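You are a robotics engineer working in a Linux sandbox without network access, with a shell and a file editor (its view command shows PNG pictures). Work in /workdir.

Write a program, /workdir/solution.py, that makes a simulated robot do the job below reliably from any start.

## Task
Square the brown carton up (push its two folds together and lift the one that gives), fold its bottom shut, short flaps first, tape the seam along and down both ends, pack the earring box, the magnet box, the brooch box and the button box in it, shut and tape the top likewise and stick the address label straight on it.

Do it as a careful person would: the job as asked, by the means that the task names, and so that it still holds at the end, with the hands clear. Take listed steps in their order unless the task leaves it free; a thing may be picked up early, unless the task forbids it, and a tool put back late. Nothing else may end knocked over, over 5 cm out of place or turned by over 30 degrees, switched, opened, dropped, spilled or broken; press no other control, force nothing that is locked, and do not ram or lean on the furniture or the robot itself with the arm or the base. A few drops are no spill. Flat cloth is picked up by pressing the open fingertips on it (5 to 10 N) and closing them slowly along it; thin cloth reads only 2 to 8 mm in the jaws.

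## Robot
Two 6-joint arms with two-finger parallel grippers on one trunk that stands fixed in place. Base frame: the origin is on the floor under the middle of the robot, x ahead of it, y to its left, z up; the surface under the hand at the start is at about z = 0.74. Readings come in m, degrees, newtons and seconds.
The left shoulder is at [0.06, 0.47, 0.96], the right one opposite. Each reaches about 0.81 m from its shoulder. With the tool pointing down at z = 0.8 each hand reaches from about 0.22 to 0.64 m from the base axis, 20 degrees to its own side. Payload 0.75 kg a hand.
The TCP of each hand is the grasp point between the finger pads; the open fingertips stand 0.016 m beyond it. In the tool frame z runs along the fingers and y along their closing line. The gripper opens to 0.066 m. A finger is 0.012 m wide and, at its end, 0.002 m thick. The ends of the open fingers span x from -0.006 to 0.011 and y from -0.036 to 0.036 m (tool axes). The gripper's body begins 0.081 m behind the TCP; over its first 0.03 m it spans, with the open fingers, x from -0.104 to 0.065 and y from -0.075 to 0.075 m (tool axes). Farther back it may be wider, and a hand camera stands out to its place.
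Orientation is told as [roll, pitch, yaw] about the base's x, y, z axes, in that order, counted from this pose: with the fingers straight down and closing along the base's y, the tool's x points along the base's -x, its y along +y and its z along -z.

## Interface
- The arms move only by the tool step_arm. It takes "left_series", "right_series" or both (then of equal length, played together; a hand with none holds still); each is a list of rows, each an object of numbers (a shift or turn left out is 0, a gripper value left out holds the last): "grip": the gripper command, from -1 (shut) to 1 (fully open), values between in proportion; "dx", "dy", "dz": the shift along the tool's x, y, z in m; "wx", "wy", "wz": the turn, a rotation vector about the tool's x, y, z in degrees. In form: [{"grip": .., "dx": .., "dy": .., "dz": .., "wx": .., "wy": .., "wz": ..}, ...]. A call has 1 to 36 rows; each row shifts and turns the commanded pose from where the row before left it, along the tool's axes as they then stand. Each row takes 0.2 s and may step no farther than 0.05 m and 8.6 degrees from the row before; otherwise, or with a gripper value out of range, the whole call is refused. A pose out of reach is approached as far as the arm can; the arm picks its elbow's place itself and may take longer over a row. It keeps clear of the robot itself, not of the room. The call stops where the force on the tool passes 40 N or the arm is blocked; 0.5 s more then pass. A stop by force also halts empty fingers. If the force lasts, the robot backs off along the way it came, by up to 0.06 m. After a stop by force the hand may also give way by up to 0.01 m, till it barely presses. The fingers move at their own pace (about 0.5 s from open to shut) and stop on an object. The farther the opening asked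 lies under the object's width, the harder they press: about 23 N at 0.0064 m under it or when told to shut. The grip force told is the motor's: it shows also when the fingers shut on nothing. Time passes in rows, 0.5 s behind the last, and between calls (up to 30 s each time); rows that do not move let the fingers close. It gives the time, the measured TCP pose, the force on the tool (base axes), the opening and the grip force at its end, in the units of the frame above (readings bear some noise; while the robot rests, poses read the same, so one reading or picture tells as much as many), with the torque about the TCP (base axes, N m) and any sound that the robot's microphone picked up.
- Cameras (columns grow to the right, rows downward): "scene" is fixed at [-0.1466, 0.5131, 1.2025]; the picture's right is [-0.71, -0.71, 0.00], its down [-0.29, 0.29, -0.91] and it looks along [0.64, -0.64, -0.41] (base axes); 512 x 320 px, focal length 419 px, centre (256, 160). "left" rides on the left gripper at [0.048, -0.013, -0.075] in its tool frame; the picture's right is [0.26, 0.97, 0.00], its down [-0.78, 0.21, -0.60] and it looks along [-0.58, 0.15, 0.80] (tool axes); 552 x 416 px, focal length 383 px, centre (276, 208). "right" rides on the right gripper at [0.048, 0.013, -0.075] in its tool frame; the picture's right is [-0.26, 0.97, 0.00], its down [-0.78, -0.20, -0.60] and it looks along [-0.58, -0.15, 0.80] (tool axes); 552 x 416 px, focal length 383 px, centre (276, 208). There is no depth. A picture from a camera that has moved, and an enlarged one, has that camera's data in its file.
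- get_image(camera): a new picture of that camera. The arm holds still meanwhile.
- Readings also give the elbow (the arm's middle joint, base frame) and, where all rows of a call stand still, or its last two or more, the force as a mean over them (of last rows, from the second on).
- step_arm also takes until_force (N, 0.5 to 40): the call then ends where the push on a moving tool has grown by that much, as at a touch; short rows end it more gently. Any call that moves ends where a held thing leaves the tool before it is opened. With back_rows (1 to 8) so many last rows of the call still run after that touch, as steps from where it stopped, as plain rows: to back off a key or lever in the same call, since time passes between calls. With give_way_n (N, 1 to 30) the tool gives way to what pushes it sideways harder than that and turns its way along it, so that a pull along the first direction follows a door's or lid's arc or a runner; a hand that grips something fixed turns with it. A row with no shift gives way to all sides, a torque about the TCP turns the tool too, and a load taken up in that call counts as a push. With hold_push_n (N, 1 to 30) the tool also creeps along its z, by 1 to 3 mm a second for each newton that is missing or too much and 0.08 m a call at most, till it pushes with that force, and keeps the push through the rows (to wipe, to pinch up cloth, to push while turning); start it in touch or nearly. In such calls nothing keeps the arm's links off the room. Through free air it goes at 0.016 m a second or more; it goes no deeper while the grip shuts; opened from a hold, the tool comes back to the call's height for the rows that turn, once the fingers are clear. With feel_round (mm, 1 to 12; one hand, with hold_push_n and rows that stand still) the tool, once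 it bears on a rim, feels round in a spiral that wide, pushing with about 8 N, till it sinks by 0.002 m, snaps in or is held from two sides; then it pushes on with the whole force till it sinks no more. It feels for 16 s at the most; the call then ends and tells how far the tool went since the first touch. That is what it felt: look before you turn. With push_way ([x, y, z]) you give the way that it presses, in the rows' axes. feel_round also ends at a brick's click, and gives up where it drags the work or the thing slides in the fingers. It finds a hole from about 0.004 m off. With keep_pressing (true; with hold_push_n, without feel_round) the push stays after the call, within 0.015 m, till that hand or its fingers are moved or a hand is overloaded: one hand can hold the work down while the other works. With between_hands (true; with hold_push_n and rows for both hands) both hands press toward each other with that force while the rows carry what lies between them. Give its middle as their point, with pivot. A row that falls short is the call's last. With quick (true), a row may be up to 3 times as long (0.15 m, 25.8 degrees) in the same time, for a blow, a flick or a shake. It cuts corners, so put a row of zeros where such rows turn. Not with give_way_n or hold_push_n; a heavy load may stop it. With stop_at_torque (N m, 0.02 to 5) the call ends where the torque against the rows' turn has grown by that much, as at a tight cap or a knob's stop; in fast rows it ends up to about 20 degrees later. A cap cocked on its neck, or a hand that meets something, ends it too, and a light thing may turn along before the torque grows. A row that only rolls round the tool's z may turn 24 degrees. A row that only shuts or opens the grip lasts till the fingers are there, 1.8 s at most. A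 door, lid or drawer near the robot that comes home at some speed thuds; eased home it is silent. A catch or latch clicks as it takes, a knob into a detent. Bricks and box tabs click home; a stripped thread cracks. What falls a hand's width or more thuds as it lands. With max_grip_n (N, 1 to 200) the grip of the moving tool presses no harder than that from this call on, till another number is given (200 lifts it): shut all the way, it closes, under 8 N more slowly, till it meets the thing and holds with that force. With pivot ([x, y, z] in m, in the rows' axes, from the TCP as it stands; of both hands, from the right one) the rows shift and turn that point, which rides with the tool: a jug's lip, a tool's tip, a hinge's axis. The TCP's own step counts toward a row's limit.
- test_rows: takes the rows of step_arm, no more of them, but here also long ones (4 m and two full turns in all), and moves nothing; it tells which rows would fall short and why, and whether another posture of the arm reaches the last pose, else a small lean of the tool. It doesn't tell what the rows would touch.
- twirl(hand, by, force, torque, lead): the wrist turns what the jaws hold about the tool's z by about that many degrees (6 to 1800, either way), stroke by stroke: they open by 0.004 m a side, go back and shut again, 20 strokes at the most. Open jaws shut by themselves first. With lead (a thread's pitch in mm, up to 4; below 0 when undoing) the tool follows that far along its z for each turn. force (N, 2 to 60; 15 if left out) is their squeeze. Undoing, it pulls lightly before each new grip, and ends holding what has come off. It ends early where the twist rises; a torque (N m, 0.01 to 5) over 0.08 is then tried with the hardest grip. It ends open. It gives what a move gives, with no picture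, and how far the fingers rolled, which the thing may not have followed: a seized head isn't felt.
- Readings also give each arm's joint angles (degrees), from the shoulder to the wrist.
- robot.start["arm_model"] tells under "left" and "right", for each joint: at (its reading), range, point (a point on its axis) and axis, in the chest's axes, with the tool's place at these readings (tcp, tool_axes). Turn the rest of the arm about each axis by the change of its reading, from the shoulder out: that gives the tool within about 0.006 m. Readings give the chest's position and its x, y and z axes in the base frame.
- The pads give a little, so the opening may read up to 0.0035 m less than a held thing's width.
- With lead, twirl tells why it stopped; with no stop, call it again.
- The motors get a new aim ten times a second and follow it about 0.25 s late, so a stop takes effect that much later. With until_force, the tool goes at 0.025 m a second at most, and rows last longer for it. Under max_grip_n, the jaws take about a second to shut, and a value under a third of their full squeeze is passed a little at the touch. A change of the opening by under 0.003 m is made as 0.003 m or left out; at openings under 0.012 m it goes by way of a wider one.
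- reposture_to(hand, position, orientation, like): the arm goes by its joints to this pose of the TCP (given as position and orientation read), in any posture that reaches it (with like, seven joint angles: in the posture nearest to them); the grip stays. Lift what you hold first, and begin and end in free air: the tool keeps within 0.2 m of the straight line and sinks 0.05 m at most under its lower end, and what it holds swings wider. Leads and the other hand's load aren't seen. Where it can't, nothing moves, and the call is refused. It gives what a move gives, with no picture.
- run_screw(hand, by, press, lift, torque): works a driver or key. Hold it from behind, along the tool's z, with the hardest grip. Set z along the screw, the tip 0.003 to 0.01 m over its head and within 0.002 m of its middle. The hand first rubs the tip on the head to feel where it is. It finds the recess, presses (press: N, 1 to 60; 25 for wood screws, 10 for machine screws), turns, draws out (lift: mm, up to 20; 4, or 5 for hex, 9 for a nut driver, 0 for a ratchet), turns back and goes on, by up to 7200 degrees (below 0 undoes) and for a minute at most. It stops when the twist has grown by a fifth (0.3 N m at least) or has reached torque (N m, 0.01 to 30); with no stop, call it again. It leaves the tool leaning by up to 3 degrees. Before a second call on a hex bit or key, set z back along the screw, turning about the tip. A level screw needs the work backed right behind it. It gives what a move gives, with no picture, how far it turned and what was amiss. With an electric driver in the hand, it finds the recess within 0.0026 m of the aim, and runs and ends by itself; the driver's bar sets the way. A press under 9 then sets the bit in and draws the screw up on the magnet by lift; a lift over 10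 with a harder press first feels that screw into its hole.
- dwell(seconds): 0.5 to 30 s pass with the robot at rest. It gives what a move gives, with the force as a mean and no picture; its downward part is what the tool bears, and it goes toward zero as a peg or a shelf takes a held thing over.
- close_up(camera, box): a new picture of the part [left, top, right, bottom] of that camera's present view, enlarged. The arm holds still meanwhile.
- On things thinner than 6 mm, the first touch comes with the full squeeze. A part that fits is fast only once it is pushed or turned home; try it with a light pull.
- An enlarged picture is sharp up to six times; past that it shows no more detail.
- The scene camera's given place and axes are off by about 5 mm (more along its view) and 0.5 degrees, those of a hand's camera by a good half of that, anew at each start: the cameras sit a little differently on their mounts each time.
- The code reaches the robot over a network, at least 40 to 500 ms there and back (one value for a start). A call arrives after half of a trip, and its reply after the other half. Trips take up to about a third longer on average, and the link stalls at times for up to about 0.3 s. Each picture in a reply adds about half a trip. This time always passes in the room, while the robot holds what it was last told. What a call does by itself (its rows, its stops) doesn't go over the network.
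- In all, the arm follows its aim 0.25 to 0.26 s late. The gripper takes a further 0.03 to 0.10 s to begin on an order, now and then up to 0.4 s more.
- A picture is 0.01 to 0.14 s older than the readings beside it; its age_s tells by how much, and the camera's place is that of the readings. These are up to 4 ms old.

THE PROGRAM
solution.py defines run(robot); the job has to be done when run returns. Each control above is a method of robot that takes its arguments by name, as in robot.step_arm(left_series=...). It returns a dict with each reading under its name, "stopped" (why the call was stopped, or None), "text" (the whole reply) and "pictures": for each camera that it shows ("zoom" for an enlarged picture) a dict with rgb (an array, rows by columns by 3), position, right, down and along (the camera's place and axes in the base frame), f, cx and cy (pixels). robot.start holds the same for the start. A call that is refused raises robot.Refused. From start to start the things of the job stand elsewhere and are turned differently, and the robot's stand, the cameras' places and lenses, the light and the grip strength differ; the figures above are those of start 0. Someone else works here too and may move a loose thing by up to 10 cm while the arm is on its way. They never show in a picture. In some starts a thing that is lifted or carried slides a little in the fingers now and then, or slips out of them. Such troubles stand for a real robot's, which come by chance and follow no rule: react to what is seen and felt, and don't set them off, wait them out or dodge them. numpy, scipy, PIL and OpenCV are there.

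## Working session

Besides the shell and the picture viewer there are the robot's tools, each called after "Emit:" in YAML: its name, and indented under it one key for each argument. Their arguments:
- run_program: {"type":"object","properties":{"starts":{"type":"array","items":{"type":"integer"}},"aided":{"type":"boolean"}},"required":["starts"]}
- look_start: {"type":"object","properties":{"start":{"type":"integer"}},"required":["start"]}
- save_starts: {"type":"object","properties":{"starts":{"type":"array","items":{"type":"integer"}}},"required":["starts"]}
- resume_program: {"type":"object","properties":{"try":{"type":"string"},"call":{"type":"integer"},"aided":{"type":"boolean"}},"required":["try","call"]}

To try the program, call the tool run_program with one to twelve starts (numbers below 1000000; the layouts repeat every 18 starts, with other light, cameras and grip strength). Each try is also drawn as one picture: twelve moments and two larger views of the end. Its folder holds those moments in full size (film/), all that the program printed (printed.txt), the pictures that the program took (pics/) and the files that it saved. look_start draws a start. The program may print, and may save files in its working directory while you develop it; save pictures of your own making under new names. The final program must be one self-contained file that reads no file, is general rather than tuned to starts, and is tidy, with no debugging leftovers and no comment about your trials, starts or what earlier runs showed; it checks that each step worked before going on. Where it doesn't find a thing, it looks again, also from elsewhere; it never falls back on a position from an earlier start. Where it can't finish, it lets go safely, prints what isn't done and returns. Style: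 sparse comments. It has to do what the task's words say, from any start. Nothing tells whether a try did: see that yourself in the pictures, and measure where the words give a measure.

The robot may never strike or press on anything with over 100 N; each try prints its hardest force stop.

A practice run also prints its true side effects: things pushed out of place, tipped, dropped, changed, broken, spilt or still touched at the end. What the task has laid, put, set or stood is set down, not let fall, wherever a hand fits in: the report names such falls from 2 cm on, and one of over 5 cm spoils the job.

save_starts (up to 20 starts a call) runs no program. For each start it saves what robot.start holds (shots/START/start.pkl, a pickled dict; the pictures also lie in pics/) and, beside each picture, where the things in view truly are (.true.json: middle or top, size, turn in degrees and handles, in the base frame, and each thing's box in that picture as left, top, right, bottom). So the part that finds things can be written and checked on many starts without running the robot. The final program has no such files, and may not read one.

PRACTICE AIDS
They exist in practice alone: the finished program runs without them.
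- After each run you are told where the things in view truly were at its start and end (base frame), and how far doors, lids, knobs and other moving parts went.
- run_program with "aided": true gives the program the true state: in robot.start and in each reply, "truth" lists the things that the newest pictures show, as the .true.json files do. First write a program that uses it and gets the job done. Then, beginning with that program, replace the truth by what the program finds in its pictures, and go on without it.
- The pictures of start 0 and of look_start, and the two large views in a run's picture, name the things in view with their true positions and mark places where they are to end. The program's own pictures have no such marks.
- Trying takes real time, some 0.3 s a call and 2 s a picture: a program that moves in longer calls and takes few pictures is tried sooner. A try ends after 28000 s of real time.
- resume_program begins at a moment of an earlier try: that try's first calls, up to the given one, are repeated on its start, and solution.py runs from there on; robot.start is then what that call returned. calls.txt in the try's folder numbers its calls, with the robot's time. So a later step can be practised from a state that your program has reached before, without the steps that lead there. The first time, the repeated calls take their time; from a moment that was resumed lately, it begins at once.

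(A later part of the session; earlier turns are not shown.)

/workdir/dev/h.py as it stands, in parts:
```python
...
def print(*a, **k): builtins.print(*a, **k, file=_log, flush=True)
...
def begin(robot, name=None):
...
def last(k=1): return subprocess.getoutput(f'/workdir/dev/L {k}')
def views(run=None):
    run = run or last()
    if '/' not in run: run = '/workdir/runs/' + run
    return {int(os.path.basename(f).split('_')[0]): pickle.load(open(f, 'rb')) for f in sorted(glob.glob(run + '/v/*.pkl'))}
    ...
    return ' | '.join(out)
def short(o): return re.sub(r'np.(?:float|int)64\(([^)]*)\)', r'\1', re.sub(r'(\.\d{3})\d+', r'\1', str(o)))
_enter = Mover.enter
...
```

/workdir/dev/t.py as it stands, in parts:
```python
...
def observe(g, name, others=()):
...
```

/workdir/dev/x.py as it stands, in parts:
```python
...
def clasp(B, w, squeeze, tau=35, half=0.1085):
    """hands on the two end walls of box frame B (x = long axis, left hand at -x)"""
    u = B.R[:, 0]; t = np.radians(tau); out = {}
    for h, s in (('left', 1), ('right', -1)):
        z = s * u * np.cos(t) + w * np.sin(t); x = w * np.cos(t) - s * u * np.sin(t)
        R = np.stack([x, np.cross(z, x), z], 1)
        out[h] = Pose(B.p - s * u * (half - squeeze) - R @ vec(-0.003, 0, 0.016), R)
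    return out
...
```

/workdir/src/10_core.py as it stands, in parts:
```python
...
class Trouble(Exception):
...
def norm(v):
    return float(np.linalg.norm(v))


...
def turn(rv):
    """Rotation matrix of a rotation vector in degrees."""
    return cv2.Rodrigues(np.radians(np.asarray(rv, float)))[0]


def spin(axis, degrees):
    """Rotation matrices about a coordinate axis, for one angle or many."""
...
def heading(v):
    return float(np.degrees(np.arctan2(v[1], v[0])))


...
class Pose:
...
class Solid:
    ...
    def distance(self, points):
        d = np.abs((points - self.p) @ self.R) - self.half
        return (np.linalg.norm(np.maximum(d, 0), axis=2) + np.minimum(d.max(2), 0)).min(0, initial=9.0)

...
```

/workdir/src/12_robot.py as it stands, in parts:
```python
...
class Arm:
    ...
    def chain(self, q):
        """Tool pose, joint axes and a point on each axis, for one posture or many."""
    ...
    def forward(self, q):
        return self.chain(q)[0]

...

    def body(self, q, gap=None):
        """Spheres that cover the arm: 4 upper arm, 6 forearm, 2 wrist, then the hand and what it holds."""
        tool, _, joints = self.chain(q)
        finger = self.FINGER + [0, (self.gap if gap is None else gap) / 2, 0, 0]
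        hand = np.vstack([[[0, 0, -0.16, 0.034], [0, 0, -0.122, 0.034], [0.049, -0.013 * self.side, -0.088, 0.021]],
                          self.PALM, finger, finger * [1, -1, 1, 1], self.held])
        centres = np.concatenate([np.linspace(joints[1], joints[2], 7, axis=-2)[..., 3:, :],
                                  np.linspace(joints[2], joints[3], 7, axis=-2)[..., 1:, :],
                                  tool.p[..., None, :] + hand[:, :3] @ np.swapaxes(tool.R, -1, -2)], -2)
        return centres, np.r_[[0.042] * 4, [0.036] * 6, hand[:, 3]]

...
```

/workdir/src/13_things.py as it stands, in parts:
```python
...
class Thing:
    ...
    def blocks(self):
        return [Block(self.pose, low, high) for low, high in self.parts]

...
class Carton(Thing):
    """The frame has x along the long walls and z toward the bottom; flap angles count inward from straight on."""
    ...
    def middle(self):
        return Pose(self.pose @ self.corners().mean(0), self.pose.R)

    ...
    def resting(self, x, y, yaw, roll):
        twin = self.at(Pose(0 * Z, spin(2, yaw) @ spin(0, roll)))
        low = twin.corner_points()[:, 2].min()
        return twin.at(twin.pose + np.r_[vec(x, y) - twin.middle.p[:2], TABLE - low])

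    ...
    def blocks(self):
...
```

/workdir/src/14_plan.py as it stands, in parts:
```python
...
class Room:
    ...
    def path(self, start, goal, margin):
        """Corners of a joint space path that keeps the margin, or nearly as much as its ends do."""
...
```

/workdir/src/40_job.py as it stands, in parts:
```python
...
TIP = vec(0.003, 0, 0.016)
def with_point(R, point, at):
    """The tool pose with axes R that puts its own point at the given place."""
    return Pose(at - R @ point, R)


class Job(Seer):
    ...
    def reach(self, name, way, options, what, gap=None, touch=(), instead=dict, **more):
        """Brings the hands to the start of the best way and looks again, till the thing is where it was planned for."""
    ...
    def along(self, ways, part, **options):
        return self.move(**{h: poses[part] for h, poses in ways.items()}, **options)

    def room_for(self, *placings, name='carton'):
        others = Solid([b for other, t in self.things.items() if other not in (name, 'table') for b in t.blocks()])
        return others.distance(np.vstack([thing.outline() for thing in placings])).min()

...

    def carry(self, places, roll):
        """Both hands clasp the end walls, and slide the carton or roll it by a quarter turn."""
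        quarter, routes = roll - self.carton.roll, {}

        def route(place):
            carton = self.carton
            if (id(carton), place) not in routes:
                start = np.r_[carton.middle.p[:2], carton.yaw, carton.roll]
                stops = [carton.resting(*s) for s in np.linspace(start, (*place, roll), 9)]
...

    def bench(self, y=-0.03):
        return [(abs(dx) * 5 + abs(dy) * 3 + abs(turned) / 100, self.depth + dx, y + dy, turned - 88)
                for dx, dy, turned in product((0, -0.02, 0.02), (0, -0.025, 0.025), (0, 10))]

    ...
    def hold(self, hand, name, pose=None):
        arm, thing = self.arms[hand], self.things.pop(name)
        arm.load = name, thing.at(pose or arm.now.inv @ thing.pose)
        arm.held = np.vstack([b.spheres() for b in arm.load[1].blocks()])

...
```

Emit:
resume_program:
  try: "059_start0"
  call: 266
  aided: true

```text
start 0: the program ran to its end; ended at 577 s after 45 calls; force stops 0; side effects: none; picture: runs/062_start0/film.png
truly, at the start (base frame, m): brown carton middle [0.439, -0.115, 0.742], turned -90.0 degrees; earring box middle [0.343, 0.064, 0.753], turned 35.0 degrees; brown carton inside top [0.397, -0.115, 0.818], turned -90.0 degrees; magnet box middle [0.44, 0.181, 0.755], turned -123.0 degrees; brooch box middle [0.465, 0.057, 0.752], turned 2.0 degrees; button box middle [0.318, 0.231, 0.754], turned -91.0 degrees; address label middle [0.595, 0.182, 0.815], turned -108.0 degrees; brown carton back bottom flap middle [0.353, -0.265, 0.751], turned to 0.0 degrees (shut 90.0, open 0.0); brown carton front bottom flap middle [0.353, -0.115, 0.742], turned to 0.0 degrees (shut 90.0, open 0.0); brown carton left bottom flap middle [0.357, -0.085, 0.748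], turned to 0.0 degrees (shut 90.0, open 0.0); brown carton back wall middle [0.439, -0.265, 0.751], turned to 178.0 degrees (shut 90.0, open 0.0); brown carton left wall middle [0.439, -0.085, 0.748], turned to 2.0 degrees (shut 90.0, open 0.0); brown carton right bottom flap middle [0.357, -0.295, 0.744], turned to -0.0 degrees (shut 90.0, open 0.0); brown carton back top flap middle [0.525, -0.265, 0.751], turned to 0.0 degrees (shut 90.0, open 0.0); brown carton front top flap middle [0.526, -0.115, 0.742], turned to 0.0 degrees (shut 90.0, open 0.0); brown carton left top flap middle [0.522, -0.085, 0.748], turned to 0.0 degrees (shut 90.0, open 0.0)
truly, at the end (base frame, m): brown carton middle [0.383, -0.153, 0.864], turned -43.0 degrees; magnet box middle [0.295, 0.327, 0.755], turned -1.0 degrees; brooch box middle [0.478, 0.302, 0.752], turned 178.0 degrees; button box middle [0.318, 0.231, 0.754], turned -91.0 degrees; brown carton left wall middle [0.357, -0.025, 0.864], turned to 88.9 degrees (shut 90.0, open 0.0); brown carton right wall middle [0.515, -0.169, 0.864], turned to 88.9 degrees (shut 90.0, open 0.0); brown carton right bottom flap middle [0.487, -0.143, 0.908], turned to 90.7 degrees (shut 90.0, open 0.0); brown carton left bottom flap middle [0.385, -0.051, 0.91], turned to 87.8 degrees (shut 90.0, open 0.0); brown carton right top flap middle [0.515, -0.17, 0.782], turned to 0.0 degrees (shut 90.0, open 0.0); brown carton left top flap middle [0.357, -0.025, 0.782], turned to 0.0 degrees (shut 90.0, open 0.0); brown carton front bottom flap middle [0.403, -0.132, 0.937], turned to 49.3 degrees (shut 90.0, open 0.0); brown carton front top flap middle [0.384, -0.152, 0.778], turned to 1.1 degrees (shut 90.0, open 0.0); brown carton back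 bottom flap middle [0.469, -0.064, 0.936], turned to 51.5 degrees (shut 90.0, open 0.0); brown carton back wall middle [0.489, -0.042, 0.864], turned to 91.1 degrees (shut 90.0, open 0.0); brown carton back top flap middle [0.489, -0.042, 0.778], turned to 0.2 degrees (shut 90.0, open 0.0); carton leaflet middle [0.715, -0.162, 0.873], turned -86.0 degrees
truly, parts that move: brown carton back bottom flap turns from 90 (shut) to 0 (open) degrees: 0 at the start, 0 to 51.6 on the way, 51.5 at the end; brown carton front bottom flap turns from 90 (shut) to 0 (open) degrees: 0 at the start, 0 to 49.7 on the way, 49.3 at the end; brown carton left bottom flap turns from 90 (shut) to 0 (open) degrees: 0 at the start, 0 to 88.1 on the way, 87.8 at the end; brown carton back wall turns from 90 (shut) to 0 (open) degrees: 178 at the start, 88.7 to 178 on the way, 91.1 at the end; brown carton left wall turns from 90 (shut) to 0 (open) degrees: 2 at the start, 2 to 91.3 on the way, 88.9 at the end; brown carton right bottom flap turns from 90 (shut) to 0 (open) degrees: -0 at the start, -0 to 90.8 on the way, 90.7 at the end; brown carton back top flap turns from 90 (shut) to 0 (open) degrees: 0 at the start, 0 to 0.2 on the way, 0.2 at the end; brown carton front top flap turns from 90 (shut) to 0 (open) degrees: 0 at the start, 0 to 1.2 on the way, 1.1 at the end
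```

```bash
cd /workdir && cat $(dev/L)/log.txt | cut -c1-250; tail -5 $(dev/L)/printed.txt
```

```text
== seal 266
#266 move the carton: [(0.4, -0.135, -42), 58, 0, 0.0] {'l': (32, 31), 'r': (20, 33)} 0.0s
   #273 carton [ 0.422 -0.042  0.864] yaw -96.9 roll -0 ang [91 50 91 52 88  1  0  0  0] moved 0
   #283 carton [ 0.435 -0.101  0.864] yaw -45.4 roll -0 ang [89 50 91 52 88  1  0  0  0] moved 41
#283 move the carton: [(0.4, -0.135, -42), 58, 0, 0.0] {'l': (32, 32), 'r': (10, 31)} 0.0s
   #288 carton [ 0.435 -0.101  0.864] yaw -45.4 roll -0 ang [89 50 91 52 88  1  0  0  0] moved 0
   #296 carton [ 0.435 -0.097  0.864] yaw -43.1 roll -0 ang [89 49 91 52 88  1  0  0  0] moved 39
#296 move the carton: [(0.4, -0.135, -42), 58, 0, 0.0] {'l': (32, 32), 'r': (5, 30)} 0.1s
   #301 carton [ 0.435 -0.097  0.864] yaw -43.1 roll -0 ang [89 49 91 52 88  1  0  0  0] moved 0
   #311 carton [ 0.436 -0.097  0.864] yaw -42.5 roll -0 ang [89 49 91 52 88  1  0  0  0] moved 38
  WHY move the carton (0.0, (0.4, -0.135, -42), 58, 0, 0.0) left m 32 [-69  35  80  23  38 -42] q5 30 (32, 'robot', 0, '11/15') | m 13 [ -63   31   87 -160  -33  146] q5 30 (32, 'robot', 0, '11/15')
  WHY move the carton (0.0, (0.4, -0.135, -42), 58, 0, 0.0) right m -0 [  20   65   23   29  106 -113] q5 89 (30, 'robot', 0, '5/15') | m -3 [  20   65   23 -151 -106   67] q5 89 (30, 'robot', 0, '5/15')
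  WHY move the carton (0.066, (0.4, -0.135, -42), 48, 0, 0.0) left m 34 [-70  32  90  45  27 -64] q5 19 (35, 'robot', 0, '11/15') | m 34 [ -70   32   90 -135  -27  116] q5 19 (35, 'robot', 0, '11/15')
  WHY move the carton (0.066, (0.4, -0.135, -42), 48, 0, 0.0) right m -12 [  17   73   12   39  114 -109] q5 96 (33, 'robot', 0, '9/15') | m -12 [  17   73   12 -141 -114   71] q5 96 (33, 'robot', 0, '9/15')
  WHY move the carton (0.133, (0.4, -0.135, -42), 38, 0, 0.0) left m 34 [-72  32  97 -98 -23  79] q5 18 (31, 'robot', 12, '14/15') | m 34 [ -72   32   97   82   23 -101] q5 18 (31, 'robot', 12, '14/15')
  WHY move the carton (0.133, (0.4, -0.135, -42), 38, 0, 0.0) right m -12 [  17   75   12   49  116 -108] q5 102 (36, 'robot', 0, '11/15') | m -13 [  15   75   12 -132 -117   71] q5 102 (36, 'robot', 0, '11/15')
TROUBLE no way to move the carton
MARK trouble call 311 062_start0
```

```bash
cd /workdir && dev/lag shut_0 274 311; dev/su 286 287 288 294 295 296
```

```text
274 l tip [435.6  96.3 855.9] aim-tip [ 1.4 -2.1  7.5] F [1. 1. 2.]
274 r tip [ 402.4 -180.3  858.2] aim-tip [1.7 1.8 5.8] F [-2. -1. -1.]
275 l tip [437.8  94.6 861.5] aim-tip [ 4.1 -3.4 25.2] F [ 8. -6. -3.]
275 r tip [ 404.4 -179.2  859.1] aim-tip [ 6.3  4.3 10.4] F [-6. -5.  0.]
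276 l tip [438.9  95.7 862.1] aim-tip [0.8 0.4 2.6] F [ 2. -2.  3.]
276 r tip [ 405.9 -177.6  861. ] aim-tip [3.8 3.2 9. ] F [-8. -4. -0.]
277 l tip [438.3  97.3 858.3] aim-tip [ 4.6 -2.   8. ] F [-10.   6.  -1.]
277 r tip [ 404.3 -178.6  861.3] aim-tip [ 2.4  1.7 16.1] F [10.  4. -3.]
278 l tip [437.2  71.  856.9] aim-tip [ 0.1 -9.5  9.9] F [-10.  13.   0.]
278 r tip [ 410.1 -152.6  858.4] aim-tip [3.2 8.7 8.7] F [-10. -11.   2.]
279 l tip [319.7 -61.4 856.4] aim-tip [ 3.3 -5.5 11.9] F [-6. 17.  0.]
279 r tip [ 484.5 -213.6  861.3] aim-tip [-1.8  8.5  7.1] F [-12.  -8.  -1.]
280 l tip [298.9 -41.8 860.6] aim-tip [-0.1 -4.3 24.9] F [  4. -14.  -4.]
280 r tip [ 504.  -227.4  862.4] aim-tip [ 2.8 -0.1  6.3] F [-19.  -4.  -0.]
284 l tip [339.   -2.3 861.6] aim-tip [ 1.4 -3.2 22.3] F [  5. -12.  -3.]
285 r tip [ 533.4 -200.   860.8] aim-tip [0.5 3.2 7.6] F [-24.  -8.  -1.]
289 l tip [338.9  -1.5 862. ] aim-tip [ 1.5 -3.9 21.9] F [ 3. -9. -4.]
289 r tip [ 533.5 -199.7  861. ] aim-tip [0.4 2.8 7.4] F [-20.  -6.  -0.]
290 l tip [337.5  -2.8 860.3] aim-tip [-1.8 -1.8  1.6] F [ 2. -2.  4.]
291 l tip [356.2 -23.  853.5] aim-tip [ 6.3 -5.6 13.4] F [-10.  16.  -0.]
291 r tip [ 514.8 -183.3  862.3] aim-tip [-1.6 10.2 25.4] F [23.  3. -2.]
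292 l tip [316.6 -62.5 856.3] aim-tip [ 3.9 -5.7 11.6] F [-6. 17.  1.]
292 r tip [ 484.5 -211.8  862. ] aim-tip [-0.8  6.1 22.1] F [18.  4. -2.]
293 l tip [296.3 -42.4 861. ] aim-tip [-0.  -4.8 24. ] F [  4. -14.  -2.]
293 r tip [ 503.2 -227.7  861.4] aim-tip [ 2.9 -0.2  6.1] F [-19.  -4.  -1.]
297 l tip [334.2  -1.7 860.9] aim-tip [ 2.3 -3.8 22.6] F [  4. -13.  -1.]
298 r tip [ 539.4 -191.3  864. ] aim-tip [-2.2  2.   4.6] F [3. 1. 3.]
302 l tip [334.3  -1.2 861.3] aim-tip [ 2.2 -4.2 21.5] F [  4. -10.  -2.]
302 r tip [ 537.6 -191.5  863.3] aim-tip [-0.2  2.4 10.8] F [9. 3. 2.]
303 l tip [334.9  -2.4 859.6] aim-tip [ 2.1 -4.8  7.2] F [-4. 11.  1.]
303 r tip [ 534.  -192.5  858.3] aim-tip [ 3.6  3.7 27.7] F [26.  9. -1.]
304 r tip [ 535.  -191.5  859.4] aim-tip [1.3 2.1 6.9] F [-19.  -6.  -0.]
305 r tip [ 535.2 -191.3  858.9] aim-tip [1.9 2.1 8.5] F [-11.  -4.  -0.]
306 l tip [353.6 -21.5 854.4] aim-tip [ 6.9 -6.3 12.7] F [-9. 14.  1.]
306 r tip [ 517.1 -176.8  861.6] aim-tip [-1.3 10.6 25.8] F [27.  5. -1.]
307 l tip [317.1 -62.  857. ] aim-tip [ 4.3 -6.3 11.3] F [-7. 17.  1.]
307 r tip [ 483.5 -213.   861.5] aim-tip [-0.1  7.3 21.5] F [20.  3. -2.]
308 l tip [297.1 -42.6 860.6] aim-tip [ 0.2 -4.8 24.9] F [  4. -14.  -2.]
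308 r tip [ 502.8 -228.4  859.7] aim-tip [3.  0.7 6.7] F [-18.  -4.  -1.]
[271, 272, 273, 281, 282, 283, 286, 287, 288, 294, 295, 296, 299, 300, 301, 309, 310, 311]
```

View /workdir/tmp/m.png

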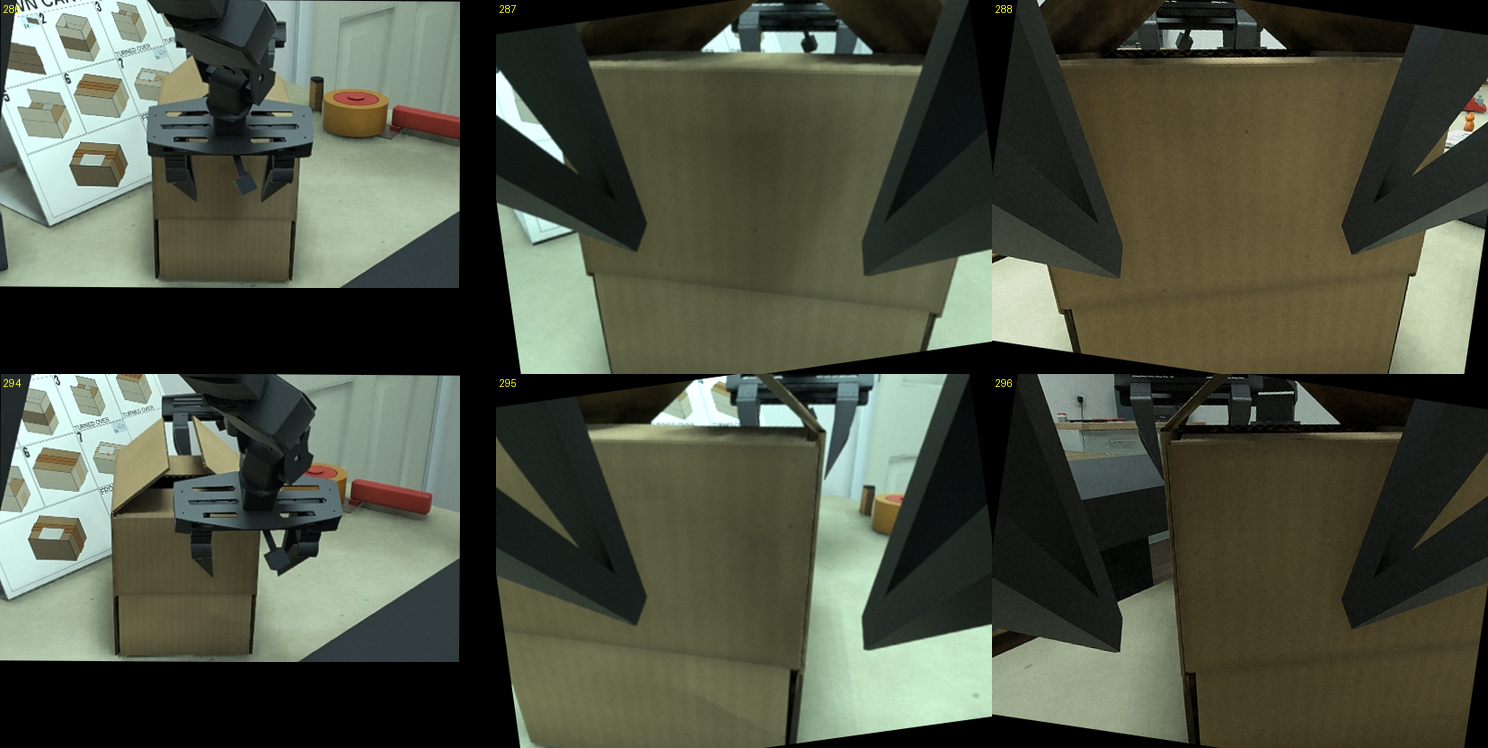

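```bash
cd /workdir && python3 - <<'E'
p='src/12_robot.py'; s=open(p).read()
old=s[s.index("    def body(self, q, gap=None):"):s.index("        centres = np.concatenate([np.linspace")]
new='''    def hand(self, gap=None):
        """Rows of centre and radius in the tool's frame: 17 for wrist and palm, then the fingers and what they hold."""
        finger = self.FINGER + [0, (self.gap if gap is None else gap) / 2, 0, 0]
        return np.vstack([[[0, 0, -0.16, 0.034], [0, 0, -0.122, 0.034], [0.049, -0.013 * self.side, -0.088, 0.021]],
                          self.PALM, finger, finger * [1, -1, 1, 1], self.held])

    def body(self, q, gap=None):
        """Centres and radii of spheres that cover the arm: 10 for the links, then the hand."""
        (tool, _, joints), hand = self.chain(q), self.hand(gap)
'''
s=s.replace(old,new)
open(p,'w').write(s)
p='src/40_job.py'; s=open(p).read()
old=s[s.index("    def carry(self, places, roll):"):s.index("    def bench(self")]
new='''    def clasp(self, arm, roll, slant, swing):
        """The fingertips bear on an end wall, so that the wrist has room for a quarter turn."""
        carton = self.carton
        R = spin(0, swing - (roll + carton.roll) / 2) @ spin(1, arm.side * (slant - 90)) @ spin(2, 90 - 90 * arm.side) @ DOWN
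        return [carton.middle @ with_point(R, TIP * [-1, 1, 1], vec(-arm.side * (Carton.END + out), 0, -0.022 * (roll == -180)))
                for out in (0.025, -0.007)]

    def cage(self, arm, diagonal, lean, azimuth, flip):
        """The open fingers have an upright edge of the carton between them."""
        out = vec(-arm.side, diagonal * arm.side, 0)
        toward = spin(2, heading(out) + azimuth * diagonal) @ Y
        R = turn(lean * toward) @ spin(2, heading(out) + flip) @ DOWN
        tips = np.array([[(x, y, 0.016) for x in (-0.004, 0.01)] for y in (-0.033, 0.033)]) @ R.T
        inmost = (tips * out).min(1).max(0)
        on = self.carton.lid @ Pose(out * (vec(Carton.END, Carton.SIDE, 0) - inmost) - Z * (0.018 + tips[..., 2].max()), R)
        hand = np.delete(arm.hand(0.066), [17, 18, 21, 22], 0)
        if (Solid(self.carton.blocks()).distance(on @ hand[:, :3]) - hand[:, 3] * np.where(np.arange(len(hand)) < 17, 1.2, 0.5)).min() > 0:
            return [on + self.carton.lid.R @ out * 0.022, on]

    def carry(self, places, roll):
        """Both hands roll the carton by a quarter turn, or slide it."""
        rolling, known = roll != self.carton.roll, {}

        def route(*place):
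            carton = self.carton
            stops = [carton.resting(*s) for s in np.linspace((*carton.middle.p[:2], carton.yaw, carton.roll), (*place, roll), 9)]
            poses = [s.middle + 0.015 * rolling * Z for s in stops] + [stops[-1].middle - 0.003 * rolling * Z]
            return [pose @ stops[0].middle.inv for pose in poses] if self.room_for(*stops[2::2]) > 0.01 else None

        def way(place, grip):
            for key, make in ((place, route), (grip, lambda hold, *how: [hold(arm, *how) for arm in self.arms.values()])):
                if (self.carton, key) not in known:
                    known[self.carton, key] = make(*key)
            moves, holds = known[self.carton, place], known[self.carton, grip]
            if moves and all(holds):
                return {hand: [off, on] + [move @ on for move in moves] + [moves[-1] @ off] for hand, (off, on) in zip(HANDS, holds)}

        grips = ([(abs(swing) / 150 + (slant - 10) / 60, (self.clasp, roll, slant, swing)) for slant in (10, 16) for swing in (0, -15, 15)]
                 if rolling else [(abs(lean - 32) / 200 + abs(azimuth - 30) / 200, (self.cage, diagonal, lean, azimuth, flip))
                                  for diagonal, lean, azimuth, flip in product((1, -1), (20, 32, 44, 56), (15, 30, 40), (0, 180))])
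        options = [(cost + more, tuple(place), grip) for cost, *place in places for more, grip in grips]
        place, grip = self.reach('carton', way, options, 'move the carton', 0.066, instead=lambda: {'carton': None})
        ways, before = way(place, grip), self.carton
        if not ways:
            return
        self.along(ways, np.s_[1:2], step=0.008, rest=1)
        self.along(ways, np.s_[2:-1], step=0.014, twist=4, rest=2)
        self.along(ways, np.s_[-1:], step=0.008, rest=1)
        self.things['carton'] = before.resting(*place, roll)
        self.observe('carton', [before.resting(*place, before.roll)])

    def bring(self, roll, places):
        """Carries the carton till it stands at one of the places (cost, x, y, yaw), rolled as asked."""
        for attempt in range(6):
            carton = self.carton
            if carton.roll == roll and any(norm(carton.middle.p[:2] - (x, y)) < 0.015 and abs(carton.yaw - yaw) < 5
                                           for cost, x, y, yaw in places if cost < 0.1 + attempt):
                return
            square_on = abs(carton.yaw + 90) < 30 or carton.roll == 90
            self.carry(places, carton.roll + int(np.clip(roll - carton.roll, -90, 90)) * square_on)
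        raise Trouble('the carton cannot be brought into place')

'''
s=s.replace(old,new)
open(p,'w').write(s)
E
python3 - <<'E'
p='/workdir/dev/h.py'; s=open(p).read()
s=s.replace("def short(o): return re.sub(r'np","def short(o): return re.sub(r'<bound method Job.(\\w+) of [^>]*>>', r'\\1', short_(o))\ndef short_(o): return re.sub(r'np")
open(p,'w').write(s)
E
dev/go shut_0 "steps(g,'seal','label',0)"; dev/dry 1 60 | grep -v "q5min"
```

```text
== seal 266
#266 move the carton: [(0.4, -0.135, -42), (cage, 1, 32, 30, 180)] {'l': (10, 18), 'r': (42, 45)} 0.1s
#274 pick the tape gun up: [0] {'r': (16, 6)} 0.0s
#280 tape the seam: [] {'r': (30, 22)} 0.0s
#283 hold the carton: [-0.06, 0, 0, 50, 0] {'l': (33, 24)} 0.1s
#294 hold the carton: [0.02, 0.04, -60, 60, 0] {'l': (7, 12)} 0.2s
#315 put the tape gun back: [0, 0, 0] {'r': (37, 15)} 0.0s
== turn 320
#320 move the carton: [(0.425, -0.03, -88), (cage, 1, 32, 30, 0)] {'l': (19, 25), 'r': (26, 45)} 0.0s
#329 move the carton: [(0.425, -0.03, -88), (clasp, -90, 10, 0)] {'l': (15, 20), 'r': (16, 20)} 0.0s
#337 move the carton: [(0.425, -0.03, -88), (clasp, -180, 16, -15)] {'l': (12, 9), 'r': (13, 9)} 0.9s
== fill 343
#343 fold the long flaps: [-1, 34, 0.04] {'l': (17, 3), 'r': (9, 3)} 0.1s
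#351 move the carton: [(0.425, 0.03, -88), (cage, -1, 56, 40, 0)] {'l': (34, 23), 'r': (15, 27)} 0.1s
#360 pick the earring box up: [0, 22, 0, 0] {'l': (14, 6)} 0.0s
#367 pack the earring box: [] {'l': (10, 10)} 0.0s
#372 pick the magnet box up: [180, 22, 0, 0] {'l': (7, 5)} 0.0s
  WHY pack the magnet box (0,) left m -12 [-46  67  12 -18 115 126] q5 94 (10, 'carton', 12, '9/10') | m -17 [ -46   65   12  162 -117  -55] q5 94 (10, 'carton', 12, '9/10')
TROUBLE no way to pack the magnet box
dry ok
```

```bash
cd /workdir && dev/go shut_0 "spy(g,'roll','steady','take_gun'); steps(g,'seal','seal',0)"
```

```text
(no output)
```

Emit:
resume_program:
  try: "059_start0"
  call: 266
  aided: true

```text
start 0: the program ran to its end; ended at 673 s after 83 calls; force stops 0; side effects: order gun on the floor; picture: runs/063_start0/film.png
truly, at the start (base frame, m): brown carton middle [0.439, -0.115, 0.742], turned -90.0 degrees; earring box middle [0.343, 0.064, 0.753], turned 35.0 degrees; brown carton inside top [0.397, -0.115, 0.818], turned -90.0 degrees; magnet box middle [0.44, 0.181, 0.755], turned -123.0 degrees; brooch box middle [0.465, 0.057, 0.752], turned 2.0 degrees; button box middle [0.318, 0.231, 0.754], turned -91.0 degrees; address label middle [0.595, 0.182, 0.815], turned -108.0 degrees; brown carton back bottom flap middle [0.353, -0.265, 0.751], turned to 0.0 degrees (shut 90.0, open 0.0); brown carton front bottom flap middle [0.353, -0.115, 0.742], turned to 0.0 degrees (shut 90.0, open 0.0); brown carton left bottom flap middle [0.357, -0.085, 0.748], turned to 0.0 degrees (shut 90.0, open 0.0); brown carton back wall middle [0.439, -0.265, 0.751], turned to 178.0 degrees (shut 90.0, open 0.0); brown carton left wall middle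 [0.439, -0.085, 0.748], turned to 2.0 degrees (shut 90.0, open 0.0); brown carton right bottom flap middle [0.357, -0.295, 0.744], turned to -0.0 degrees (shut 90.0, open 0.0); brown carton back top flap middle [0.525, -0.265, 0.751], turned to 0.0 degrees (shut 90.0, open 0.0); brown carton front top flap middle [0.526, -0.115, 0.742], turned to 0.0 degrees (shut 90.0, open 0.0); brown carton left top flap middle [0.522, -0.085, 0.748], turned to 0.0 degrees (shut 90.0, open 0.0)
truly, at the end (base frame, m): brown carton middle [0.261, 0.062, 0.864], turned -58.0 degrees; brown carton inside top [0.326, 0.102, 0.906], turned -58.0 degrees; magnet box middle [0.294, 0.33, 0.755], turned 2.0 degrees; button box middle [0.304, 0.266, 0.754], turned -88.0 degrees; address label middle [0.595, 0.182, 0.815], turned -108.0 degrees; brown carton right wall middle [0.384, 0.011, 0.864], turned to 88.6 degrees (shut 90.0, open 0.0); brown carton right bottom flap middle [0.364, 0.043, 0.908], turned to 90.9 degrees (shut 90.0, open 0.0); brown carton right top flap middle [0.384, 0.011, 0.782], turned to 0.0 degrees (shut 90.0, open 0.0); brown carton back bottom flap middle [0.372, 0.127, 0.941], turned to 41.3 degrees (shut 90.0, open 0.0); brown carton front bottom flap middle [0.282, 0.075, 0.941], turned to 40.9 degrees (shut 90.0, open 0.0); brown carton back wall middle [0.393, 0.141, 0.864], turned to 91.4 degrees (shut 90.0, open 0.0); brown carton back top flap middle [0.392, 0.14, 0.778], turned to 1.3 degrees (shut 90.0, open 0.0); brown carton front top flap middle [0.261, 0.061, 0.778], turned to -1.0 degrees (shut 90.0, open 0.0); carton leaflet middle [0.715, -0.162, 0.873], turned -86.0 degrees; brown carton left bottom flap middle [0.29, 0.159, 0.91], turned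 to 87.5 degrees (shut 90.0, open 0.0); brown carton left wall middle [0.27, 0.192, 0.864], turned to 88.6 degrees (shut 90.0, open 0.0)
truly, parts that move: brown carton back bottom flap turns from 90 (shut) to 0 (open) degrees: 0 at the start, 0 to 90.4 on the way, 41.3 at the end; brown carton front bottom flap turns from 90 (shut) to 0 (open) degrees: 0 at the start, 0 to 90.4 on the way, 40.9 at the end; brown carton left bottom flap turns from 90 (shut) to 0 (open) degrees: 0 at the start, 0 to 90.5 on the way, 87.5 at the end; brown carton back wall turns from 90 (shut) to 0 (open) degrees: 178 at the start, 87.5 to 178 on the way, 91.4 at the end; brown carton left wall turns from 90 (shut) to 0 (open) degrees: 2 at the start, 2 to 92.5 on the way, 88.6 at the end; brown carton right bottom flap turns from 90 (shut) to 0 (open) degrees: -0 at the start, -0 to 104.5 on the way, 90.9 at the end; brown carton back top flap turns from 90 (shut) to 0 (open) degrees: 0 at the start, -0.6 to 2.4 on the way, 1.3 at the end; brown carton front top flap turns from 90 (shut) to 0 (open) degrees: 0 at the start, -1.5 to 2.3 on the way, -1 at the end
```

```bash
cd /workdir && cat $(dev/L)/log.txt | cut -c1-250; tail -5 $(dev/L)/printed.txt
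```

```text
== seal 266
#266 move the carton: [(0.4, -0.135, -42), (cage, 1, 32, 30, 180)] {'l': (10, 18), 'r': (42, 45)} 0.1s
   #273 carton [ 0.421 -0.044  0.864] yaw -96.4 roll -0 ang [89 50 91 52 88  1  0  0  0] moved 4
   #280 carton [ 0.393 -0.138  0.864] yaw -44.2 roll 0 ang [89 49 91 52 88  1  0  0  0] moved 9
#280 pick the tape gun up: [0] {'r': (16, 6)} 0.0s
   #285 gun [ 0.51  -0.553  0.769] yaw 10.0 moved 0
   take_gun -> None #290 [ 0.393 -0.137  0.863] yaw -44.2 roll 0 ang [89 49 91 52 88  1  0  0  0] F [ 3. -5. -2.] [  2.  -0. -10.] gap 0.0218
#290 tape the seam: [] {'r': (27, 20)} 0.0s
   #295 carton [ 0.393 -0.138  0.863] yaw -44.2 roll -0 ang [89 49 91 52 88  1  0  0  0] moved 0
#297 hold the carton: [-0.06, 0, 0, 50, 0] {'l': (34, 24)} 0.1s
   steady -> None #303 [ 0.393 -0.137  0.864] yaw -44.1 roll 0 ang [89 90 91 90 90  1  0  0  0] F [ 1. -6. 22.] [-4. -2. -3.] gap 0.0218
   roll -> False #306 [ 0.393 -0.137  0.863] yaw -44.0 roll -0 ang [89 90 91 90 90  1  0  0  0] F [ 1. -4. 23.] [  4.  -2. -12.] gap 0.0218
   roll -> False #310 [ 0.384 -0.133  0.869] yaw -45.5 roll -0 ang [89 90 91 90 90  2  0 -1  0] F [-0. -1. 24.] [17.  1.  1.] gap 0.0269
   roll -> False #317 [ 0.299 -0.01   0.867] yaw -41.9 roll 2 ang [92 53 90 53 89  1  0  0  0] F [ 3. -2. -1.] [  8. -20.  -4.] gap 0.0235
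#317 hold the carton: [0.02, 0.055, -45, 60, -90] {'l': (17, 13)} 0.4s
   steady -> None #323 [ 0.299 -0.009  0.867] yaw -41.8 roll 3 ang [92 53 90 78 89  1  0  1  0] F [ 5. -3. 10.] [  8. -10.  -1.] gap 0.0235
   roll -> False #326 [ 0.299 -0.007  0.866] yaw -42.8 roll 2 ang [92 46 90 79 89 -1  0  0  0] F [ 1.  1. 10.] [ 12. -28.  -8.] gap 0.0241
   roll -> False #332 [ 0.301 -0.006  0.864] yaw -41.7 roll 0 ang [92 66 90 82 90  1  0  0  0] F [ 9. -4.  2.] [ 5. 13. 18.] gap 0.0299
   #348 carton [0.282 0.067 0.863] yaw -71.0 roll 3 ang [87 39 98 48 88  0  0  0  0] moved 237
#348 put the tape gun back: [0, 0, 0] {'r': (37, 15)} 0.0s
   STOP 349 stopped in row 34 (right hand): the held thing left the tool; the commanded pose is now the measured one
   TEXT 349 ['heard: thud, thud']
TROUBLE a move stopped short: stopped in row 34 (right hand): the held thing left the tool; the commanded pose is now the measured one
MARK trouble call 349 063_start0
```

```bash
cd /workdir && dev/su -s 1.0 293 295 303 306 310 317; dev/lag shut_0 296 317
```

```text
[271, 272, 273, 278, 279, 280, 283, 284, 285, 290, 293, 294, 295, 303, 306, 310, 317, 323, 326, 332, 346, 347, 348]
296 r tip [ 510.5 -240.6 1035.8] aim-tip [-1.1  0.9 30.8] F [  1.   0. -10.]
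297 r tip [ 511.3 -240.6 1032. ] aim-tip [ 2.6  1.9 12.1] F [-7. -4. -6.]
298 l tip [352.8 -97.9 997.1] aim-tip [-0.1 -3.7 12.7] F [-3. 14. -2.]
299 l tip [ 353.2  -99.7 1001.8] aim-tip [-1.2 -0.1 36.3] F [ 1. -1. -4.]
300 l tip [ 352.   -98.9 1002.2] aim-tip [-0.8  0.5 33.8] F [ 1. -2. -5.]
301 l tip [352.6 -98.4 999.2] aim-tip [-0.4 -2.3  9.2] F [-3. 11. -1.]
302 l tip [351.8 -96.2 917.8] aim-tip [ -4.5   8.8 -37.5] F [ 1. -6. 22.]
304 r tip [ 495.9 -225.3 1033.3] aim-tip [-7.9  6.6 24.8] F [16.  2. -1.]
305 r tip [ 494.4 -223.9 1089. ] aim-tip [-8.1  5.3 31.8] F [  4.  -2. -12.]
307 r tip [ 480.4 -211.3 1119.5] aim-tip [-6.  -2.2 24.6] F [13.  6.  3.]
308 r tip [ 476.2 -212.7 1108.3] aim-tip [-6.9  5.7  9. ] F [ 6. -1.  2.]
309 r tip [ 435.7 -172.  1100.3] aim-tip [-18.8  13.   18.9] F [17.  1.  1.]
311 l tip [350.2 -96.7 958.9] aim-tip [ 0.3 -2.6 35.8] F [ 1.  2. -6.]
312 l tip [ 303.5  360.5 1005.1] aim-tip [-0.7  1.   3.2] F [ 6. -4.  2.]
313 r tip [ 420.  -157.9 1099.7] aim-tip [-3.1 -1.2 19.5] F [ 4.  2. -5.]
314 r tip [ 420.3 -156.7 1092. ] aim-tip [-2.5 -1.4 19.1] F [8. 6. 1.]
315 r tip [ 419.9 -156.5 1085.8] aim-tip [-2.1 -1.5 17.5] F [7. 7. 1.]
316 r tip [ 276.8   -5.  1053.7] aim-tip [-18.8  10.6   3.4] F [  8. -20.  -4.]
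```

View /workdir/tmp/m.png

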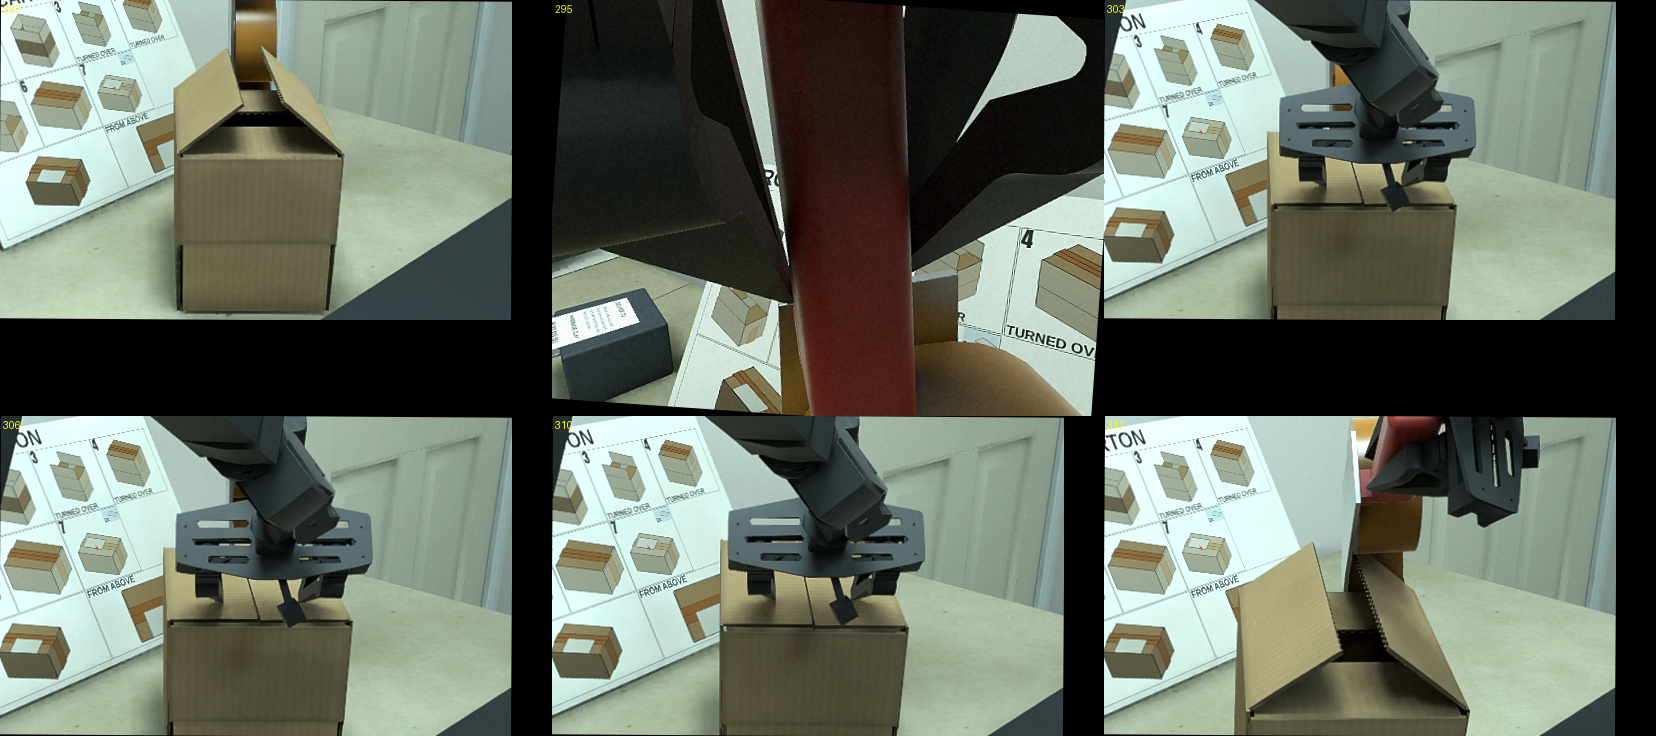

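```bash
cd /workdir && cat > tmp/a.py <<'E'
import sys; sys.path.insert(0,'/workdir/dev')
from t import *
g=begin(None,'trouble'); a=g.right; V=views()
lag=np.loadtxt(last()+'/lag.txt'); 
for n,v in V.items():
    t=v.truth.get('red tape gun')
    if t:
        r=[r for r in lag if r[0]<=n and r[1]<0][-1]; T=a.forward(r[8:14]+a.offset); M=T@GUN_GRIP.inv
        builtins.print(n,{k:t[k] for k in t if k not in('name','box','n')},'model',M.p,'diff in gun',M.inv@vec(*t['centre']), 'in tool',T.inv@vec(*t['centre']))
builtins.print(GUN_GRIP.inv.p)
E
python3 tmp/a.py | cut -c1-330
```

```text
283 {'centre': [0.51, -0.553, 0.769], 'size': [0.307, 0.125, 0.058], 'yaw': 10.0, 'tilt': 0, 'foot_top_z': [0.74, 0.798], 'handles': [[0.42, -0.586, 0.769]]} model [ 0.5124 -0.5504  0.8313] diff in gun [ 0.0091 -0.0021 -0.0617] in tool [-0.007  -0.0169  0.0824]
284 {'centre': [0.51, -0.553, 0.769], 'size': [0.307, 0.125, 0.058], 'yaw': 10.0, 'tilt': 0, 'foot_top_z': [0.74, 0.798], 'handles': [[0.42, -0.586, 0.769]]} model [ 0.5124 -0.5504  0.8313] diff in gun [ 0.0091 -0.0021 -0.0617] in tool [-0.007  -0.0169  0.0824]
285 {'centre': [0.51, -0.553, 0.769], 'size': [0.307, 0.125, 0.058], 'yaw': 10.0, 'tilt': 0, 'foot_top_z': [0.74, 0.798], 'handles': [[0.42, -0.586, 0.769]]} model [ 0.5124 -0.5504  0.8313] diff in gun [ 0.0091 -0.0021 -0.0617] in tool [-0.007  -0.0169  0.0824]
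290 {'centre': [0.514, -0.557, 0.861], 'size': [0.307, 0.125, 0.058], 'yaw': 9.0, 'tilt': 10, 'foot_top_z': [0.806, 0.916], 'handles': [[0.426, -0.589, 0.877]]} model [ 0.5136 -0.5514  0.8606] diff in gun [-0.0006 -0.0056  0.0002] in tool [ 0.0366 -0.0134  0.0374]
293 {'centre': [0.508, -0.274, 0.986], 'size': [0.307, 0.125, 0.058], 'yaw': -53.0, 'tilt': 89, 'foot_top_z': [0.827, 1.145], 'handles': [[0.491, -0.255, 1.078]]} model [ 0.5177 -0.2666  0.9984] diff in gun [ 0.0121 -0.003   0.0121] in tool [ 0.0538 -0.016   0.0404]
294 {'centre': [0.508, -0.274, 0.986], 'size': [0.307, 0.125, 0.058], 'yaw': -53.0, 'tilt': 89, 'foot_top_z': [0.828, 1.145], 'handles': [[0.491, -0.255, 1.078]]} model [ 0.5177 -0.2666  0.9984] diff in gun [ 0.0121 -0.003   0.0121] in tool [ 0.0538 -0.016   0.0404]
295 {'centre': [0.508, -0.274, 0.987], 'size': [0.307, 0.125, 0.058], 'yaw': -52.0, 'tilt': 89, 'foot_top_z': [0.828, 1.145], 'handles': [[0.491, -0.255, 1.078]]} model [ 0.5177 -0.2666  0.9984] diff in gun [ 0.0111 -0.0029  0.0121] in tool [ 0.0532 -0.0161  0.0396]
303 {'centre': [0.509, -0.273, 0.982], 'size': [0.307, 0.125, 0.058], 'yaw': -58.0, 'tilt': 89, 'foot_top_z': [0.824, 1.141], 'handles': [[0.492, -0.254, 1.074]]} model [ 0.5177 -0.266   0.996 ] diff in gun [ 0.0138 -0.0027  0.011 ] in tool [ 0.0539 -0.0163  0.0424]
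306 {'centre': [0.492, -0.258, 1.041], 'size': [0.307, 0.125, 0.058], 'yaw': -57.0, 'tilt': 89, 'foot_top_z': [0.881, 1.201], 'handles': [[0.474, -0.237, 1.132]]} model [ 0.5004 -0.2492  1.0528] diff in gun [ 0.0118 -0.0009  0.012 ] in tool [ 0.0535 -0.0181  0.0403]
310 {'centre': [0.447, -0.218, 1.063], 'size': [0.307, 0.125, 0.058], 'yaw': -57.0, 'tilt': 78, 'foot_top_z': [0.895, 1.231], 'handles': [[0.41, -0.176, 1.14]]} model [ 0.446  -0.2017  1.0686] diff in gun [0.0087 0.0099 0.0112] in tool [ 0.0509 -0.0289  0.0383]
317 {'centre': [0.299, -0.062, 1.035], 'size': [0.307, 0.125, 0.058], 'yaw': -46.0, 'tilt': 87, 'foot_top_z': [0.895, 1.176], 'handles': [[0.239, 0.0, 1.075]]} model [ 0.2957 -0.0439  1.0426] diff in gun [0.0165 0.0044 0.0103] in tool [ 0.055  -0.0234  0.045 ]
323 {'centre': [0.298, -0.06, 1.036], 'size': [0.307, 0.125, 0.058], 'yaw': -46.0, 'tilt': 87, 'foot_top_z': [0.896, 1.176], 'handles': [[0.237, 0.002, 1.075]]} model [ 0.2957 -0.0439  1.0426] diff in gun [0.0142 0.0037 0.0096] in tool [ 0.0531 -0.0227  0.0436]
326 {'centre': [0.283, -0.044, 1.047], 'size': [0.307, 0.125, 0.058], 'yaw': -48.0, 'tilt': 82, 'foot_top_z': [0.916, 1.179], 'handles': [[0.221, 0.022, 1.077]]} model [ 0.2789 -0.0252  1.051 ] diff in gun [0.0157 0.0062 0.01  ] in tool [ 0.0542 -0.0252  0.0445]
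332 {'centre': [0.289, -0.034, 1.003], 'size': [0.307, 0.125, 0.058], 'yaw': -41.0, 'tilt': 85, 'foot_top_z': [0.892, 1.114], 'handles': [[0.217, 0.027, 1.018]]} model [ 0.2795 -0.0132  1.0006] diff in gun [0.0166 0.0128 0.0095] in tool [ 0.0544 -0.0318  0.0456]
346 {'centre': [0.226, -0.053, 1.048], 'size': [0.307, 0.125, 0.058], 'yaw': 21.0, 'tilt': 124, 'foot_top_z': [0.895, 1.202], 'handles': [[0.163, -0.06, 1.119]]} model [ 0.1739 -0.1048  1.0713] diff in gun [ 0.0224 -0.0067 -0.0734] in tool [-0.0084 -0.0123  0.1001]
347 {'centre': [0.226, -0.053, 1.048], 'size': [0.307, 0.125, 0.058], 'yaw': 21.0, 'tilt': 124, 'foot_top_z': [0.895, 1.202], 'handles': [[0.163, -0.06, 1.119]]} model [ 0.1739 -0.1048  1.0713] diff in gun [ 0.0224 -0.0067 -0.0734] in tool [-0.0084 -0.0123  0.1001]
348 {'centre': [0.225, -0.053, 1.049], 'size': [0.307, 0.125, 0.058], 'yaw': 21.0, 'tilt': 124, 'foot_top_z': [0.895, 1.202], 'handles': [[0.163, -0.06, 1.12]]} model [ 0.1739 -0.1048  1.0713] diff in gun [ 0.0212 -0.007  -0.0727] in tool [-0.0085 -0.012   0.0987]
[ 0.0368 -0.019   0.038 ]
```

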